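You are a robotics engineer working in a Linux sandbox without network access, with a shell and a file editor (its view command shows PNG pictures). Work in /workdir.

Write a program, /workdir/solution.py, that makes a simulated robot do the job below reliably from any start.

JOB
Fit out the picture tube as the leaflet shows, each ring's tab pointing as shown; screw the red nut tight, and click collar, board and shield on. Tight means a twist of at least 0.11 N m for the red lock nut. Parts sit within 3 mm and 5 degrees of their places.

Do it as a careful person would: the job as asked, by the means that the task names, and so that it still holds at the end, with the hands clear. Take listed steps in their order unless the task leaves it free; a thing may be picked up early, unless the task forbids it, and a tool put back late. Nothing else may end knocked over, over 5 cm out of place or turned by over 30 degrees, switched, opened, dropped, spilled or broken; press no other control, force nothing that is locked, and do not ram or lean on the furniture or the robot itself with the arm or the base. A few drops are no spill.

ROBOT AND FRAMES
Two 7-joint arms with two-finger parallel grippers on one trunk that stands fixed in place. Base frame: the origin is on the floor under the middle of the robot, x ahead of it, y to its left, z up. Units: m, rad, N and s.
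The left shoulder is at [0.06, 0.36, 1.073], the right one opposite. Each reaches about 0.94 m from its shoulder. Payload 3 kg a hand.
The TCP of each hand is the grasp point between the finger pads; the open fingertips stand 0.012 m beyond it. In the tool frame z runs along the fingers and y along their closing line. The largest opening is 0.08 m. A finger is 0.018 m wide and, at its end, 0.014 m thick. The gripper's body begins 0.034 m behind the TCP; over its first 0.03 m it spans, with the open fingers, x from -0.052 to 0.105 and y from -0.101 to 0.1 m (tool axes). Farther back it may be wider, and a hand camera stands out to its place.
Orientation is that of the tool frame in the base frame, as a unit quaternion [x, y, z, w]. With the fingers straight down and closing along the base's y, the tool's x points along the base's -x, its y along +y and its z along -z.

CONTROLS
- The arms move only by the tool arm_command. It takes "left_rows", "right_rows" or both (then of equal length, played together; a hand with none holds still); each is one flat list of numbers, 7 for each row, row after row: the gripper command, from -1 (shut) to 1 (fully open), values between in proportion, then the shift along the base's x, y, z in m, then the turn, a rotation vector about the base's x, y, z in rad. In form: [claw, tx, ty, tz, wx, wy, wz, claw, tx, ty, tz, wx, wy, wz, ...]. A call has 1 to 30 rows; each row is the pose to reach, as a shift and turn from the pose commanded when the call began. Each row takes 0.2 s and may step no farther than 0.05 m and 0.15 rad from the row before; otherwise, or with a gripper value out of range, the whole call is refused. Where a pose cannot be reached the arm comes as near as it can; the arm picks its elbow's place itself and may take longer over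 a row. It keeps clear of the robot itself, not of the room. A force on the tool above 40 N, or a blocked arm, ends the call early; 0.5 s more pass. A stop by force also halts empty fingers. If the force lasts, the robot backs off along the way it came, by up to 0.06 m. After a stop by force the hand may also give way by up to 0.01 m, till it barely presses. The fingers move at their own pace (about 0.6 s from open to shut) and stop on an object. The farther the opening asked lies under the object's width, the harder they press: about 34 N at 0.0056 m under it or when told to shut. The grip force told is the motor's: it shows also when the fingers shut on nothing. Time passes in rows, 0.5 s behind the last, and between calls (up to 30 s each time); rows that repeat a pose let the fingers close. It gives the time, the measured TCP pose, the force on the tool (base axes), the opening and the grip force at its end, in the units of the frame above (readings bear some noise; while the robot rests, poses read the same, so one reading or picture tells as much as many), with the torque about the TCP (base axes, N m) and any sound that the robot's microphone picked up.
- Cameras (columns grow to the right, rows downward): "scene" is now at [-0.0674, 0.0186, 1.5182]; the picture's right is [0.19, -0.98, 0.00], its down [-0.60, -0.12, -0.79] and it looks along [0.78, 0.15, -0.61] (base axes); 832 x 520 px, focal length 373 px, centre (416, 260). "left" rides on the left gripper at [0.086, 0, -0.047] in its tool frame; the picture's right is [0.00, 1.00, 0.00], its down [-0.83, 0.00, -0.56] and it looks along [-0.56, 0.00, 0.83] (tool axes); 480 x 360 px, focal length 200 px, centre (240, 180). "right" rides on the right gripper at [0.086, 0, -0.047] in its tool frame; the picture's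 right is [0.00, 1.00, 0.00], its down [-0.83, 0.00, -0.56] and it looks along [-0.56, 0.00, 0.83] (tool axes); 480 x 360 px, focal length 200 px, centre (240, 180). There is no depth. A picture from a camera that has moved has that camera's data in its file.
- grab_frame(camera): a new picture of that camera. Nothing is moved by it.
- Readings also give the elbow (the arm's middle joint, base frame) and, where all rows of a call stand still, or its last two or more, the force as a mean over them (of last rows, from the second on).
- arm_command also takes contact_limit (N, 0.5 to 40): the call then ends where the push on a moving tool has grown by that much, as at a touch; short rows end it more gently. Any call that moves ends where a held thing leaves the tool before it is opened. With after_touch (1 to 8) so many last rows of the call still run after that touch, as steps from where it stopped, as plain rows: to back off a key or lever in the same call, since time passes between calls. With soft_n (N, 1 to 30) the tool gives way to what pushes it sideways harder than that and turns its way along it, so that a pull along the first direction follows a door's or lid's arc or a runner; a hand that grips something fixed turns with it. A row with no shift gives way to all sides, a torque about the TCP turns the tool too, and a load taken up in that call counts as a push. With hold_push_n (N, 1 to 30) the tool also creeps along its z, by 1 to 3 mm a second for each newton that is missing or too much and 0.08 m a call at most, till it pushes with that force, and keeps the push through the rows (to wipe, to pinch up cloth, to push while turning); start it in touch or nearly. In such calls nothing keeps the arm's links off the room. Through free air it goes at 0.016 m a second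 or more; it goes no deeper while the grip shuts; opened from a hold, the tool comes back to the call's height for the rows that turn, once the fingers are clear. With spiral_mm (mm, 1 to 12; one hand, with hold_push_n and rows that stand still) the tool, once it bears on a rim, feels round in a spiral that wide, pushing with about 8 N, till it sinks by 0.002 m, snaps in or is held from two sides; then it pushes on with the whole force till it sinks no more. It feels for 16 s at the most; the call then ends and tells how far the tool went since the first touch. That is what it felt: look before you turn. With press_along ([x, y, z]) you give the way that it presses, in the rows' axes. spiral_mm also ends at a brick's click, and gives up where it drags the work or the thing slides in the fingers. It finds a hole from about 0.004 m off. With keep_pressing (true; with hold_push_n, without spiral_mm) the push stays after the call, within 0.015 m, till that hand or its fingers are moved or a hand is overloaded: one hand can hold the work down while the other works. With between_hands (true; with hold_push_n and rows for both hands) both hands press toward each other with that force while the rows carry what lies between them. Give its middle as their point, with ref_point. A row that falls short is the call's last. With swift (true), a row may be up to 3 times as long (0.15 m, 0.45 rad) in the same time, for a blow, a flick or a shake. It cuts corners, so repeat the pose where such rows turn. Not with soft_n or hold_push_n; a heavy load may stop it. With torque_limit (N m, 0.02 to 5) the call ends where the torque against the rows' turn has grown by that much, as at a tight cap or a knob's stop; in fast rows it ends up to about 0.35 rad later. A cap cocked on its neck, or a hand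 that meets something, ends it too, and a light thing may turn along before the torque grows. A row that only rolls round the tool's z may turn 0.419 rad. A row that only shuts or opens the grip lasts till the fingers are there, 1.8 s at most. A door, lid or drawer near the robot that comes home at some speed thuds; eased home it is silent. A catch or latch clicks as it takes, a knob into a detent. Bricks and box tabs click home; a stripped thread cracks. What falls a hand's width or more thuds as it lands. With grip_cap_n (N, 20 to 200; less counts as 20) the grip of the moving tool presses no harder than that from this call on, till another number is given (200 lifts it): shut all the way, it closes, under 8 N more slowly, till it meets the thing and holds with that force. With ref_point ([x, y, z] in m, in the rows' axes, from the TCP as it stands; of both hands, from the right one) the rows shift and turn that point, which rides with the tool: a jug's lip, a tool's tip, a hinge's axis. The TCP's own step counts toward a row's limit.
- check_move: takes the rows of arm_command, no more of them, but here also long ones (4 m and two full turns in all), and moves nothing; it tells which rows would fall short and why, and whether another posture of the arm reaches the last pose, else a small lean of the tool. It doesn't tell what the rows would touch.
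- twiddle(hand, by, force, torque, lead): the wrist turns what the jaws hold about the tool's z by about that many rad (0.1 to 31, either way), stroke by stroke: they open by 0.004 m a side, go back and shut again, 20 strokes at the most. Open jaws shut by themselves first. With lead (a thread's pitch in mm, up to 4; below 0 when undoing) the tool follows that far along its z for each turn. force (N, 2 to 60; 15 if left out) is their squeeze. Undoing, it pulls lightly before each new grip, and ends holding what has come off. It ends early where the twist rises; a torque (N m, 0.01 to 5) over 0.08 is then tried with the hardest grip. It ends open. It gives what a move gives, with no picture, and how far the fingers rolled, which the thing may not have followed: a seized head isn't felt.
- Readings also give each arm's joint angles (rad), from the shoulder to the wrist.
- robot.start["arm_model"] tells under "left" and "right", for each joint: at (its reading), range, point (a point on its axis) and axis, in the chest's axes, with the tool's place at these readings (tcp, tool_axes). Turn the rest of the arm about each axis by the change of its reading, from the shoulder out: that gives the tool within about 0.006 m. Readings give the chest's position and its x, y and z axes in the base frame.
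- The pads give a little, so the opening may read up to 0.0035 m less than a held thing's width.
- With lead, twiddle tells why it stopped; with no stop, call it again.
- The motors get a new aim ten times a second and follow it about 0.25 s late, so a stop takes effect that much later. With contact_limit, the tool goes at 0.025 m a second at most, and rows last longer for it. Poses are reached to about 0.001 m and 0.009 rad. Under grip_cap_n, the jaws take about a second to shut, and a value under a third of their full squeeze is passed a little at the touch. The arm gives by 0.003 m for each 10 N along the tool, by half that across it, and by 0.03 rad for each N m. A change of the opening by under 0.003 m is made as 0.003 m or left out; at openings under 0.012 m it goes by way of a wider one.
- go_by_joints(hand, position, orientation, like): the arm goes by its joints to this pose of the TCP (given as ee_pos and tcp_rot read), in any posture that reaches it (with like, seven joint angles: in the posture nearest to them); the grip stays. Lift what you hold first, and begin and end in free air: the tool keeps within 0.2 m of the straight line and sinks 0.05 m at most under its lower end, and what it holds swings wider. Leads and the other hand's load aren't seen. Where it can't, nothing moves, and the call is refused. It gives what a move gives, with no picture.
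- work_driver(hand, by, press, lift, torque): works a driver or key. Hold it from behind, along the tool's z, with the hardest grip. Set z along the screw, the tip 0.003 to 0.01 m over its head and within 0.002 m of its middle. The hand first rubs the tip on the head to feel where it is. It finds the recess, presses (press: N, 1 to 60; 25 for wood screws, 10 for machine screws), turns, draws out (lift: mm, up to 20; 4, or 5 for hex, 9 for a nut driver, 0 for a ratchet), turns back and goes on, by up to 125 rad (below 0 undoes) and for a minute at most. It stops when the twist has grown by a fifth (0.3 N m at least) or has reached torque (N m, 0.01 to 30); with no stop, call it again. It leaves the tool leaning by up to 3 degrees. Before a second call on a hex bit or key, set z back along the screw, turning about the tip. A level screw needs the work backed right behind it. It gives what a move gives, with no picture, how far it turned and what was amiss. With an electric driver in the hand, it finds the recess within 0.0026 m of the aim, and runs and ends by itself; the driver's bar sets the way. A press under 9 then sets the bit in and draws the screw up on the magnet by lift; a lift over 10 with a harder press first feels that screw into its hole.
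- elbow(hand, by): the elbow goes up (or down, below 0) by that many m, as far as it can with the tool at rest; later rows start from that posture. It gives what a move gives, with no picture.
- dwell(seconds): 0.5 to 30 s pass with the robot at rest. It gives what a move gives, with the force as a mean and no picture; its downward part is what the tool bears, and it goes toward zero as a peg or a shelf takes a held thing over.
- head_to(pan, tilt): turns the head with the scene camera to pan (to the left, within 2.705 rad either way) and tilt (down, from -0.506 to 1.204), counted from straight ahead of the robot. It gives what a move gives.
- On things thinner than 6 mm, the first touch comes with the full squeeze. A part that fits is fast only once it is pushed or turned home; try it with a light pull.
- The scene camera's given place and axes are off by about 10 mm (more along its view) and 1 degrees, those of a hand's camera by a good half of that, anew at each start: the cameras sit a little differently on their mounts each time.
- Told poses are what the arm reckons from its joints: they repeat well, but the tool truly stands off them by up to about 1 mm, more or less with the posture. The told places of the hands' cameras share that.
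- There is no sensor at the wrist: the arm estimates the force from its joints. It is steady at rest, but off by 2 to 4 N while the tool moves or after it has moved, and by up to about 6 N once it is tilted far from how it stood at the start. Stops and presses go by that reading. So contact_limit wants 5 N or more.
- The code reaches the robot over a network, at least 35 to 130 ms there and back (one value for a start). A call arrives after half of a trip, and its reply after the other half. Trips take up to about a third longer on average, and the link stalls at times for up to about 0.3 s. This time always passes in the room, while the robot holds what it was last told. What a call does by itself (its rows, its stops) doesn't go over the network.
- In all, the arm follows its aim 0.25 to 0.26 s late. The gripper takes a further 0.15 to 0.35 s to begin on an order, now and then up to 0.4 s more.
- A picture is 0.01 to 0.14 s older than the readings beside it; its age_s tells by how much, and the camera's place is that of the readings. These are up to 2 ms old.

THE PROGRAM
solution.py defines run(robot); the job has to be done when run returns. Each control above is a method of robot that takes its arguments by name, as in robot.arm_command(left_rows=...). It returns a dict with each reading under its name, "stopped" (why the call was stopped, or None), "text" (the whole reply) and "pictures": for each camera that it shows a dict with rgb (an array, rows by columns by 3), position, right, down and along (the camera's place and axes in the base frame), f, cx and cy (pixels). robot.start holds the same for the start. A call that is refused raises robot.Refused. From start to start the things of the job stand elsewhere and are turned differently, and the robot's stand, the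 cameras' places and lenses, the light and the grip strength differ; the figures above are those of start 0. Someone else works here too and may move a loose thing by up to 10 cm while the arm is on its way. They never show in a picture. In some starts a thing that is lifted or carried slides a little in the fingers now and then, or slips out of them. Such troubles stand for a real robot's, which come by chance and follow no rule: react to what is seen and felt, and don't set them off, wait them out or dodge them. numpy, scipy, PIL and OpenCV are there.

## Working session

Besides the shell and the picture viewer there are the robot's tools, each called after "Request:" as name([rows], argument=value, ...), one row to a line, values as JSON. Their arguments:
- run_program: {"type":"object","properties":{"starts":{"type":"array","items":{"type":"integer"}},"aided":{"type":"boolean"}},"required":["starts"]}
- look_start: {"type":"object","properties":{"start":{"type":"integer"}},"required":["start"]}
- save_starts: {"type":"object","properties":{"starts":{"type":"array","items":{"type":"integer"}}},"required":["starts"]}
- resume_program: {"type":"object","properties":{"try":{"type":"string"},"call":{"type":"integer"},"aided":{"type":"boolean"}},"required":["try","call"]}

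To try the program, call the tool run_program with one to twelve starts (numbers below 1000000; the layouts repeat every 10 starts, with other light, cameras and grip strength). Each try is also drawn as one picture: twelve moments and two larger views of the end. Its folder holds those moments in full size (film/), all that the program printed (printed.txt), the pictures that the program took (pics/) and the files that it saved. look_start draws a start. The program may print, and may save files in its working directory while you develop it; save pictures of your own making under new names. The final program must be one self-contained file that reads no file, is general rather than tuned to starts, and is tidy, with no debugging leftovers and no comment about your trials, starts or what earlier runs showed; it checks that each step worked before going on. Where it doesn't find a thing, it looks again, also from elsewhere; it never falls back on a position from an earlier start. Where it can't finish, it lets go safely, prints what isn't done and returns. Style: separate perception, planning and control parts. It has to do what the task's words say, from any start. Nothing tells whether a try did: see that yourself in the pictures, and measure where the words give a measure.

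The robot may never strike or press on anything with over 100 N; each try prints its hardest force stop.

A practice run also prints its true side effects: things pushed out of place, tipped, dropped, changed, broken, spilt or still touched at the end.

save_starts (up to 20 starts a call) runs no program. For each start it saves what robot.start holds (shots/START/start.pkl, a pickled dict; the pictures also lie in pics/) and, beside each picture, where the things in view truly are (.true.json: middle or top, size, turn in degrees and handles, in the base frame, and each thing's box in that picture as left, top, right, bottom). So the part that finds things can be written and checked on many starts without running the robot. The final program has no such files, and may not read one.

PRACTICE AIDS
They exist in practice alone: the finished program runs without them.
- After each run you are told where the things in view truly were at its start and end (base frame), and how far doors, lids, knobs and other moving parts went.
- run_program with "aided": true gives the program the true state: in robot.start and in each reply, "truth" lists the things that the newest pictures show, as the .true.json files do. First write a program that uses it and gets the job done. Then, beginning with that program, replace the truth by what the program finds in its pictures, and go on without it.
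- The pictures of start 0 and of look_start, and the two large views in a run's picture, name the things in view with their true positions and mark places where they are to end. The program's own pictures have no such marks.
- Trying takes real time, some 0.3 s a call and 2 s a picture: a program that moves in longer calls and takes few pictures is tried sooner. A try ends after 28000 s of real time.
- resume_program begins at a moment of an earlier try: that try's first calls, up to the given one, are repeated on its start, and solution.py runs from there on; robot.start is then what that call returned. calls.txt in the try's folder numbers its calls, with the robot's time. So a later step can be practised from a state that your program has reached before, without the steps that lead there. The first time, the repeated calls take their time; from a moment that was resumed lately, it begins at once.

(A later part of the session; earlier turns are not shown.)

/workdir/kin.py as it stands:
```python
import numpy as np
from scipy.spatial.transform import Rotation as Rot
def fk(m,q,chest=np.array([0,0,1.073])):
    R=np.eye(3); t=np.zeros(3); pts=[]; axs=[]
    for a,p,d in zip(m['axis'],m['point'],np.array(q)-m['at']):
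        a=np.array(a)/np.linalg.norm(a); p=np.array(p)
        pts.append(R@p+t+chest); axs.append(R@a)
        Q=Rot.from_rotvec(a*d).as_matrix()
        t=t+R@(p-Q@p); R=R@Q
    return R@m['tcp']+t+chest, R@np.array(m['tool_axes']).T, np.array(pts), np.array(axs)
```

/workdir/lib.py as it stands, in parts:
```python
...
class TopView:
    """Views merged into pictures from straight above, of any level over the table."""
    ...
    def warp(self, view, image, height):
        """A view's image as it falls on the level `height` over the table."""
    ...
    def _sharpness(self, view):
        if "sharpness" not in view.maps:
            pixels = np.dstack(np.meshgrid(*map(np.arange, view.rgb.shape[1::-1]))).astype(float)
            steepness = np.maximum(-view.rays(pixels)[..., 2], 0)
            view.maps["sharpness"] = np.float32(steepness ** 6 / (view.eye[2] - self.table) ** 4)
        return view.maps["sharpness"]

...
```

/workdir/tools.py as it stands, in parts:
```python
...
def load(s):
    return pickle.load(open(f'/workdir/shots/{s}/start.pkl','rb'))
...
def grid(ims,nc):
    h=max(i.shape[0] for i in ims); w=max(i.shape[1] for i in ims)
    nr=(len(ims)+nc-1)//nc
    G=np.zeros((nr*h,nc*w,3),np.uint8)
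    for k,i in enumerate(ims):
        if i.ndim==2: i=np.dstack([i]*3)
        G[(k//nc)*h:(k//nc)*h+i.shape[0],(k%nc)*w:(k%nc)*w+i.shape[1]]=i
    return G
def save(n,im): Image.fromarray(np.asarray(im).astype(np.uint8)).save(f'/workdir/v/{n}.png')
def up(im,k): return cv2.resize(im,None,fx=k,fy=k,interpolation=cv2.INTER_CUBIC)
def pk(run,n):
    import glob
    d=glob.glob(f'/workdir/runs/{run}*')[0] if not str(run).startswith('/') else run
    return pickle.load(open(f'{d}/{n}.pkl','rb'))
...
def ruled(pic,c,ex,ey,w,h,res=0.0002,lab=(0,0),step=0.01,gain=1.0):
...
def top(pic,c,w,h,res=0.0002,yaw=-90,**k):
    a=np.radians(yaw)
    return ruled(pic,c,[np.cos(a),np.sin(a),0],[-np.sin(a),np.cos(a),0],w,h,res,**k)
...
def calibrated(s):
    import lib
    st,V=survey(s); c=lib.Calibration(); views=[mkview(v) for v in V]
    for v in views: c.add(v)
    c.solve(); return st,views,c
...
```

View /workdir/v/a.png

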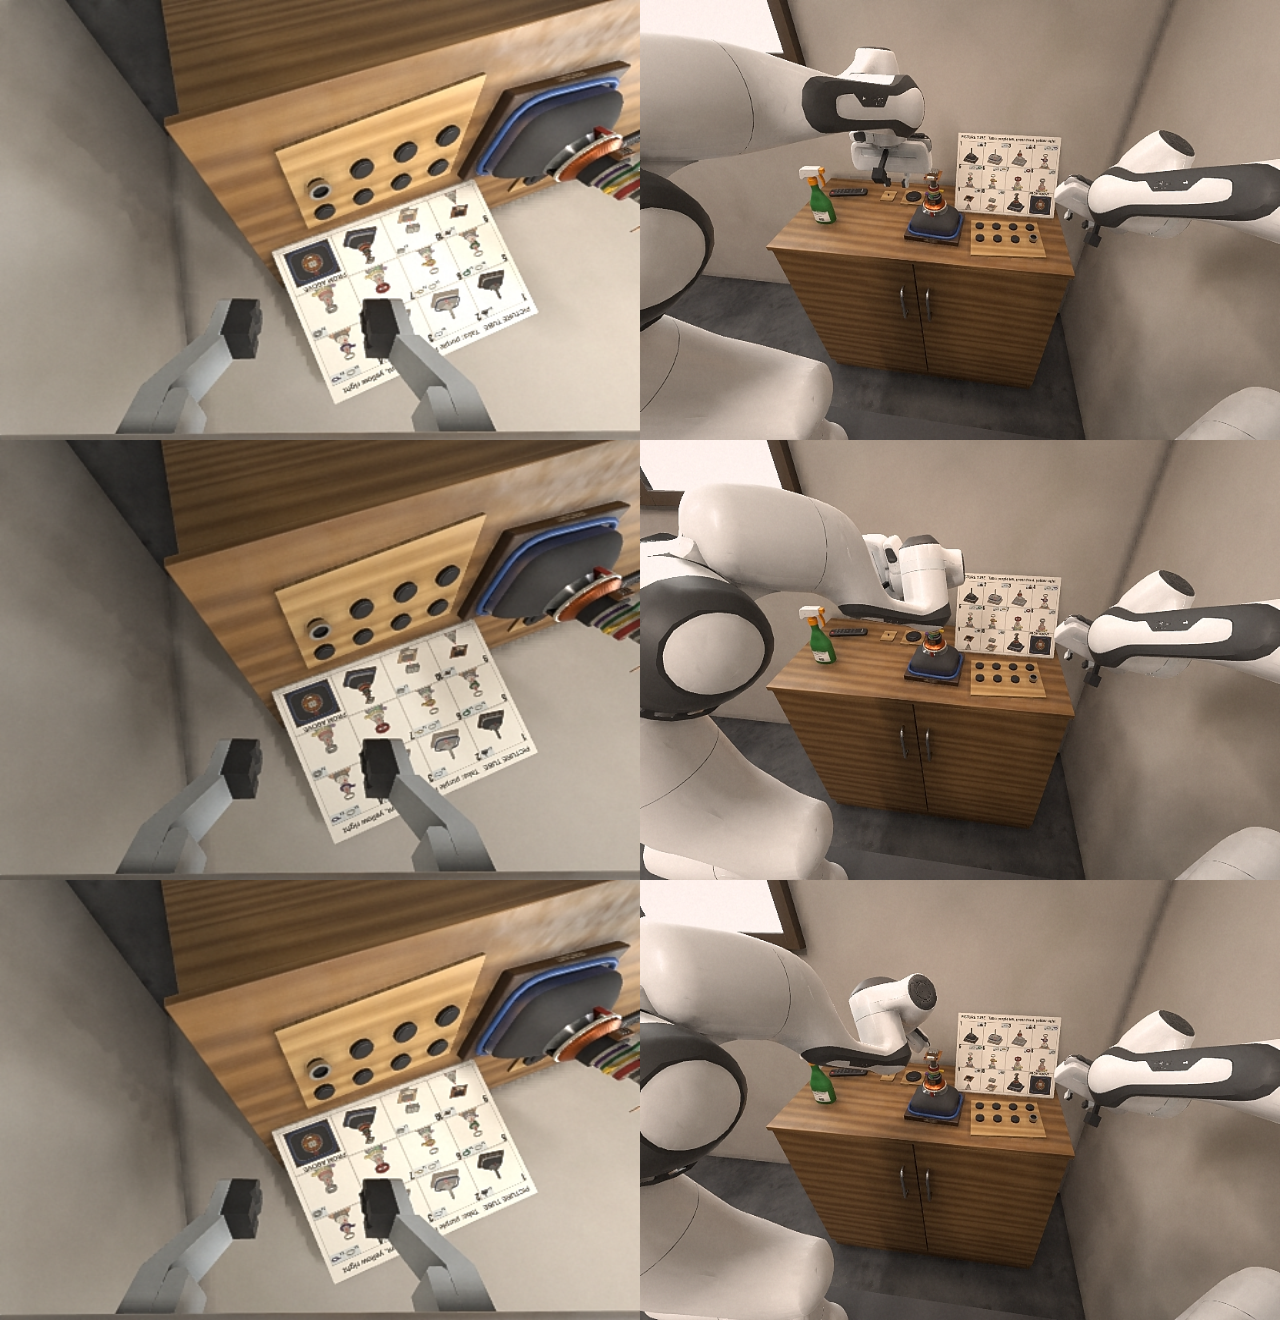

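View /workdir/start0/pics/000_scene.png

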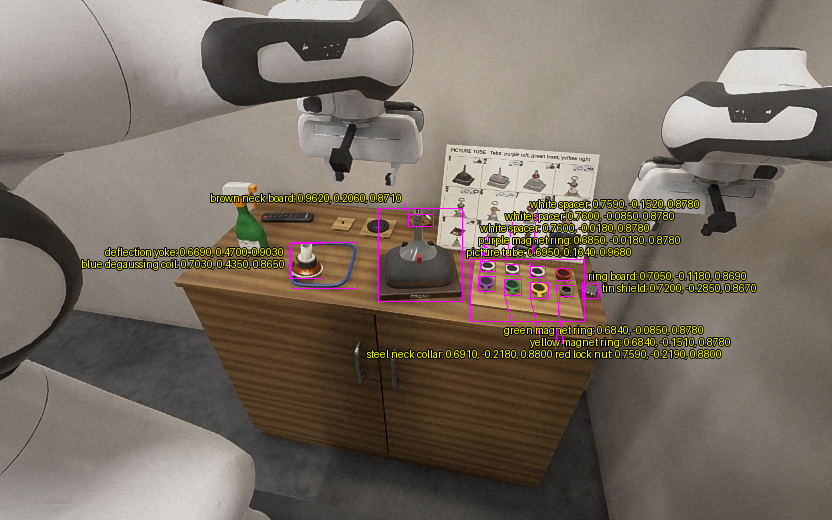

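```bash
cd /workdir && cat > t.py <<'E'
from tools import *
import lib
ims=[]
for s in range(10):
    st=load(s); p=st['pictures']['scene']
    p={k:(np.array(v) if k in('position','right','down','along') else v) for k,v in p.items()}
    a=ruled(p,[0.6,0,0.0],[0,-1,0],[1,0,0],2.0,1.4,res=0.005,lab=(0,0.6),step=0.2,gain=1.6)
    ims.append(a)
save('a',grid(ims,3))
ims=[]
for s in range(10,20):
    st,views,c=calibrated(s)
    tv=lib.TopView(views,np.array([0.2,-0.9]),np.array([1.3,0.9]),0.86,0.004)
    tot=0;w=1e-9
    for v in views:
        wt=np.float32(v.open*tv._sharpness(v))
        tot=tot+np.dstack([tv.warp(v,np.float32(v.rgb[...,k])*wt,0) for k in range(3)]); w=w+tv.warp(v,wt,0)
    im=(tot/w[...,None]).transpose(1,0,2)[::-1,::-1].copy().astype(np.uint8)
    for y in np.arange(-0.8,0.9,0.2):
        for x in np.arange(0.2,1.3,0.2):
            cv2.circle(im,(int((0.9-y)/0.004),int((1.3-x)/0.004)),1,(0,255,255),-1)
    ims.append(im)
save('b',grid(ims,3))
E
python3 t.py
```

```text
(no output)
```

View /workdir/v/a.png

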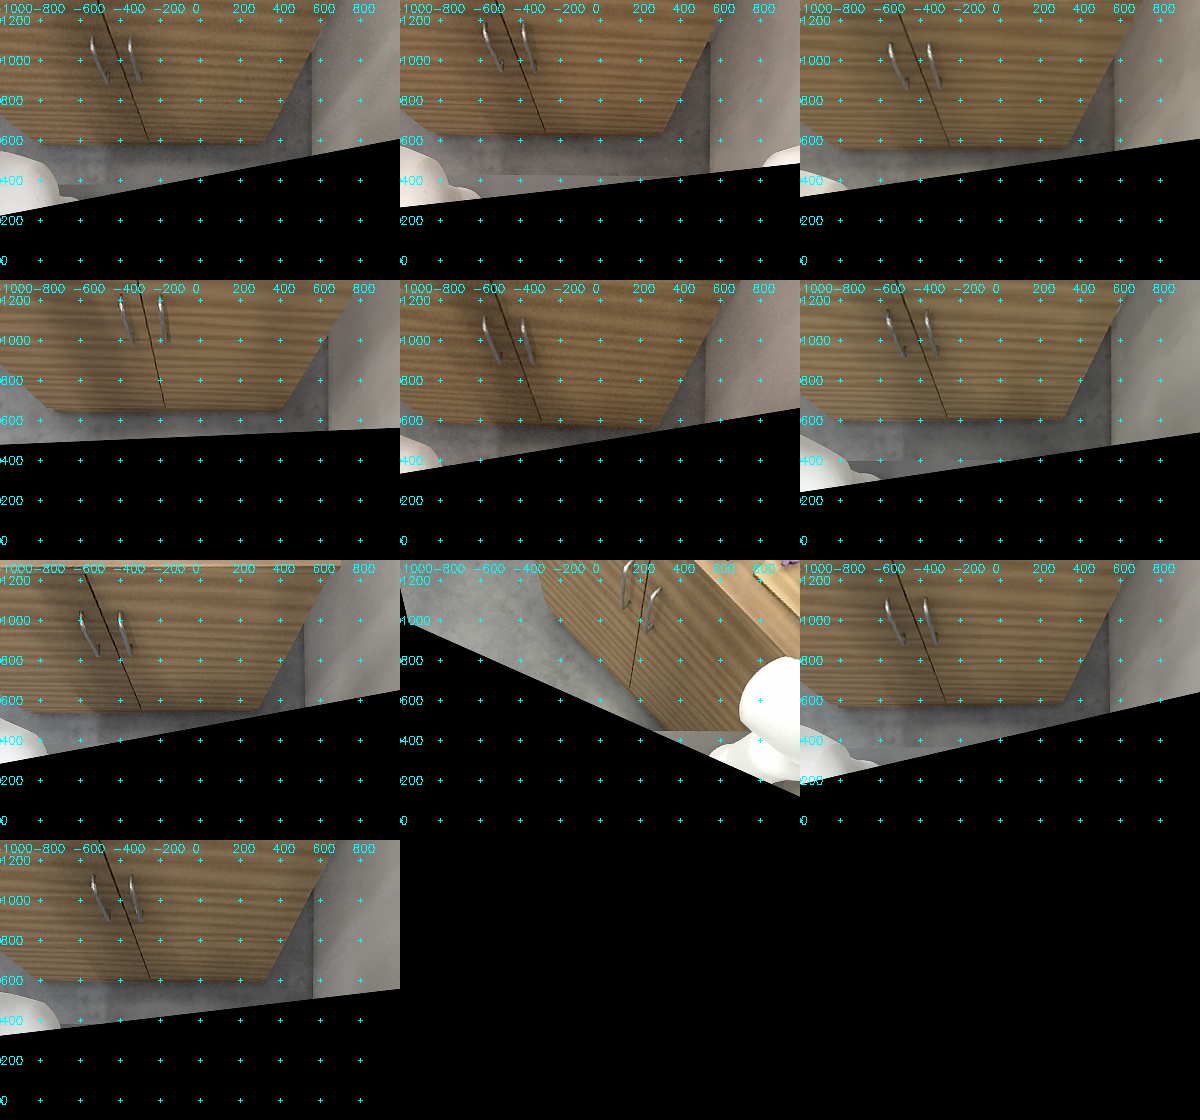

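View /workdir/v/b.png

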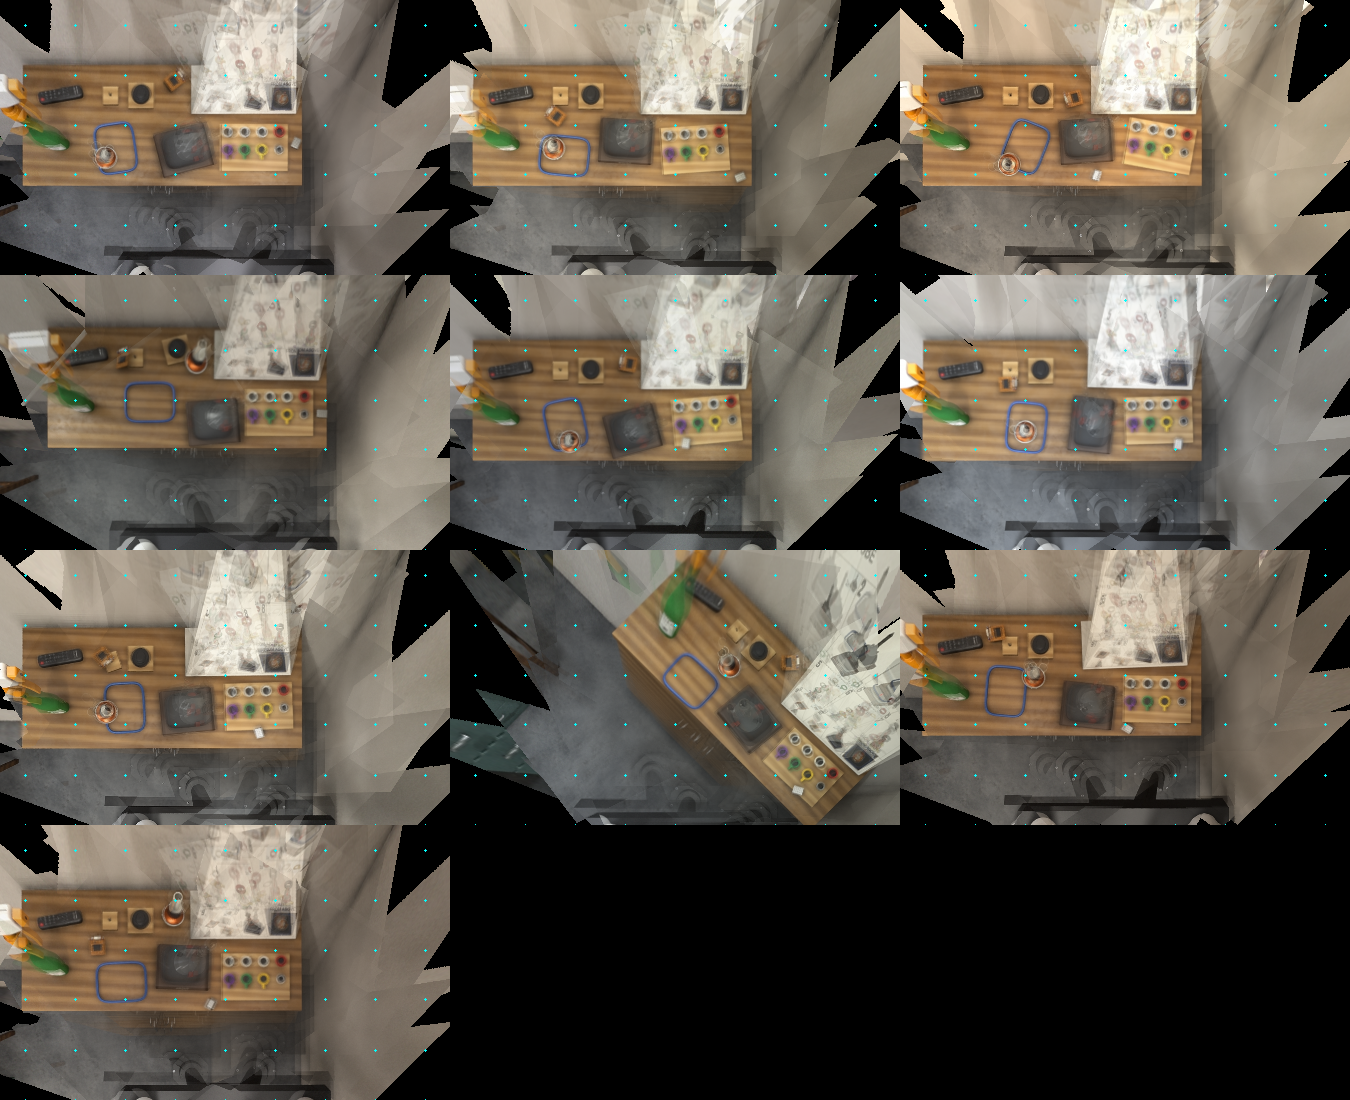

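```bash
cd /workdir; sed -n '/^def run/,$p' runs/014_start10/solution.py; python3 -c "
from tools import *
import kin
np.set_printoptions(precision=3,suppress=True)
for h in ('left','right'):
    m=load(0)['arm_model'][h]; print(h,m.keys(),m['range'],m['at'])
    t,R,p,a=kin.fk(m,np.zeros(7)); print(t,R.ravel()); print(np.c_[p,a])
for s in range(10):
    st=load(s); print(s,st['left_ee_pos'],st['right_ee_pos'],st['head pan, tilt'],st['left_joint angles'][2],st['right_joint angles'][2], st['chest position'])
print([k for k in st])
"
```

```text
def run(robot):
    b=Bot(robot); H=('left','right'); S={'left':np.array([0.06,0.36]),'right':np.array([0.06,-0.36])}
    pickle.dump({k:v for k,v in robot.start.items()},open('start.pkl','wb'))
    p0={h:b.aim[h][0].copy() for h in H}
    k=0
    for yaw,pitch,dx in ((35,25,0.0),(-35,0,0.03)):
        both(b,{h:(p0[h]+[dx,0,0],Rz(yaw*(1 if h=='left' else -1))*Ry(pitch)*DOWN) for h in H})
        for h in H: b.shot(h,f'a{k}{h[0]}')
        k+=1
    T={t['name']:t for t in robot.start['truth']}
    lf={'yaw':-90}; a=np.radians(lf['yaw']+90); ex=np.array([np.cos(a),np.sin(a)]); ey=np.array([-ex[1],ex[0]])
    tube=np.array(T['picture tube']['centre'][:2]); o=np.array([0.93,0])
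    o=o+ey*((tube-o)@ey)
    st={'left':[(-0.22,0.36,45,25),(-0.1,0.3,-10,0),(-0.2,0.12,-40,30),(-0.1,0.1,10,10)],'right':[(-0.22,-0.45,-40,25),(-0.15,-0.35,10,0),(-0.22,-0.25,40,30),(-0.2,-0.25,-10,10)]}
    if abs(lf['yaw']+90)>20: st={'left':[(-0.3,0.45,45,25),(-0.2,0.45,-10,0),(-0.3,0.36,-40,30),(-0.25,0.4,10,10)],'right':[(-0.22,-0.35,-40,25),(-0.15,-0.2,10,0),(-0.22,-0.05,40,30),(-0.12,0.05,-10,10)]}
    for k in range(4):
        g={}
        for h in H:
            u,v,yaw,pitch=st[h][k]; tgt=np.r_[o+ex*u+ey*v,0.86]
            az=np.degrees(np.arctan2(*(tgt[:2]-S[h])[::-1])); R=Rz(az+yaw)*Ry(pitch)*DOWN
            al=R.apply(ALONG); cz=1.17-R.apply(-CAM)[2]
            p=view_pose(tgt,(cz-0.86)/-al[2],R)
            d=p[:2]-S[h]; m=np.linalg.norm(d); lim=0.70-0.003*pitch
            if m>lim: p[:2]=S[h]+d*lim/m
            g[h]=(p,R)
        both(b,g)
        for h in H: b.shot(h,f'b{k}{h[0]}')
    print(b.last['time'])
left dict_keys(['at', 'range', 'point', 'axis', 'slides', 'tcp', 'tool_axes']) [[-2.86234, 2.86234], [-1.72788, 1.72788], [-2.86234, 2.86234], [0.10472, 3.03687], [-2.86234, 2.86234], [-0.57596, 3.12414], [-3.64774, 2.07694]] [0.11467, -0.29723, 0.15341, 1.95233, 0.04468, 1.48301, 0.25726]
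[-0.028  0.36   1.98 ] [ 1.  0.  0. -0.  1. -0. -0.  0.  1.]
[[ 0.06   0.36   1.073  0.     0.    -1.   ]
 [ 0.06   0.36   1.073  0.     1.     0.   ]
 [ 0.06   0.36   1.389  0.     0.    -1.   ]
 [ 0.143  0.36   1.389  0.     1.     0.   ]
 [ 0.06   0.36   1.773  0.     0.    -1.   ]
 [ 0.06   0.36   1.773  0.     1.     0.   ]
 [-0.028  0.36   1.88  -0.     0.    -1.   ]]
right dict_keys(['at', 'range', 'point', 'axis', 'slides', 'tcp', 'tool_axes']) [[-2.86234, 2.86234], [-1.72788, 1.72788], [-2.86234, 2.86234], [0.10472, 3.03687], [-2.86234, 2.86234], [-0.57596, 3.12414], [-3.64774, 2.07694]] [0.03752, -0.11589, -0.00279, 1.98845, 0.0, 1.26938, 0.03526]
[-0.028 -0.36   1.98 ] [ 1. -0. -0.  0.  1.  0.  0. -0.  1.]
[[ 0.06  -0.36   1.073  0.     0.     1.   ]
 [ 0.06  -0.36   1.073  0.     1.     0.   ]
 [ 0.06  -0.36   1.389 -0.     0.     1.   ]
 [ 0.143 -0.36   1.389  0.     1.    -0.   ]
 [ 0.06  -0.36   1.773 -0.     0.     1.   ]
 [ 0.06  -0.36   1.773 -0.     1.    -0.   ]
 [-0.028 -0.36   1.88  -0.     0.     1.   ]]
0 [0.5051, 0.2238, 1.2406] [0.5842, -0.3419, 1.154] [0.19, 0.661] 0.154 -0.003 [0.0001, 0.0, 1.0732]
1 [0.5493, 0.213, 1.1384] [0.6041, -0.2589, 1.14] [0.11, 0.634] 0.089 0.082 [0.0001, -0.0001, 1.073]
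2 [0.5461, 0.2302, 1.2112] [0.6165, -0.2619, 1.2178] [0.145, 0.627] 0.103 0.077 [-0.0001, -0.0002, 1.0728]
3 [0.5249, 0.0867, 1.2142] [0.5126, -0.2992, 1.2171] [0.042, 0.627] 0.124 0.08 [-0.0001, -0.0, 1.0728]
4 [0.6433, 0.2507, 1.153] [0.4635, -0.2205, 1.144] [0.164, 0.635] 0.059 0.124 [0.0001, -0.0001, 1.0728]
5 [0.5684, 0.1292, 1.2032] [0.4991, -0.2469, 1.1696] [0.148, 0.644] 0.087 0.098 [-0.0, 0.0001, 1.0729]
6 [0.6114, 0.1765, 1.181] [0.4935, -0.2933, 1.131] [0.182, 0.668] 0.091 0.082 [-0.0002, -0.0002, 1.073]
7 [0.3322, -0.047, 1.1656] [0.3922, -0.5716, 1.1714] [-0.419, 0.668] 0.143 -0.045 [-0.0, 0.0002, 1.0731]
8 [0.5012, 0.1494, 1.1383] [0.5771, -0.2443, 1.2216] [0.227, 0.66] 0.117 0.101 [0.0, 0.0, 1.073]
9 [0.5329, 0.2895, 1.2155] [0.5919, -0.1946, 1.1328] [0.117, 0.646] 0.07 0.08 [0.0, -0.0001, 1.073]
['stopped', 'text', 'time', 'left_ee_pos', 'left_tcp_rot', 'left_contact_force', 'left_moment', 'left_finger_gap', 'left_grip_force', 'left_joint angles', 'left_elbow', 'right_ee_pos', 'right_tcp_rot', 'right_contact_force', 'right_moment', 'right_finger_gap', 'right_grip_force', 'right_joint angles', 'right_elbow', 'chest position', 'chest axes', 'head pan, tilt', 'pictures', 'arm_model']
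```

```bash
cd /workdir && cat > t.py <<'E'
from tools import *
import lib
C=pickle.load(open('cal.pkl','rb')); print(list(C))
d=pk('015','shield_flat'); p=d['pic']; T=[t for t in d['truth'] if 'ring board' in t['name']][0]; print(T)
c=np.array(T['centre']); c[2]=0.876
a=top(p,c,0.30,0.22,res=0.0004,yaw=T['yaw'],step=0.02)
d=pk('015','arm1r'); p=d['pic']
b=top(p,c,0.30,0.22,res=0.0004,yaw=T['yaw'],step=0.02)
st,views,cal=calibrated(11)
ys=[k for k in C if k.startswith('yoke')]
ims=[up(C[k]['rgb'] if 'rgb' in C[k] else C[k]['pic']['rgb'],0.78) for k in ys[:4]]
save('a',np.vstack([np.hstack([a,b]),np.pad(grid(ims,4),((0,0),(0,2*a.shape[1]-4*ims[0].shape[1]),(0,0)))]))
E
python3 t.py
```

```text
['board0', 'board1', 'board2', 'lat0', 'lat1', 'low0', 'mid0', 'mid1', 'over0', 'over1', 'over2', 'tip0', 'tip1', 'tip2', 'tip3', 'tip4', 'yoke0', 'yoke1', 'yoke2', 'yoke3', 'otube0', 'otube2', 'otube3', 'otube4', 'otube5', 'otubelow0', 'otubelow1', 'otubelow2', 'oyoke0', 'oyoke1', 'oyoke2', 'oyoke3', 'oyoke4', 'oboard0', 'oboard1', 'oboard2', 'oboard3', 'heL', 'col0', 'col1', 'col2', 'nut0', 'nut1', 'nut2', 'nut3', 'shield0', 'shield1', 'shield2', 'yel0', 'yel1', 'yel2', 'ol00', 'ol12', 'ol13', 'ol22', 'ol23', 'oring0', 'oring2', 'onut0', 'onut1', 'onut2', 'oshield0', 'oshield1', 'oshield2', 'oshield3', 'heR']
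{'name': 'ring board', 'centre': [0.699, -0.083, 0.869], 'size': [0.27, 0.185, 0.019], 'yaw': -86.0, 'tilt': 0, 'foot_top_z': [0.86, 0.878]}
```

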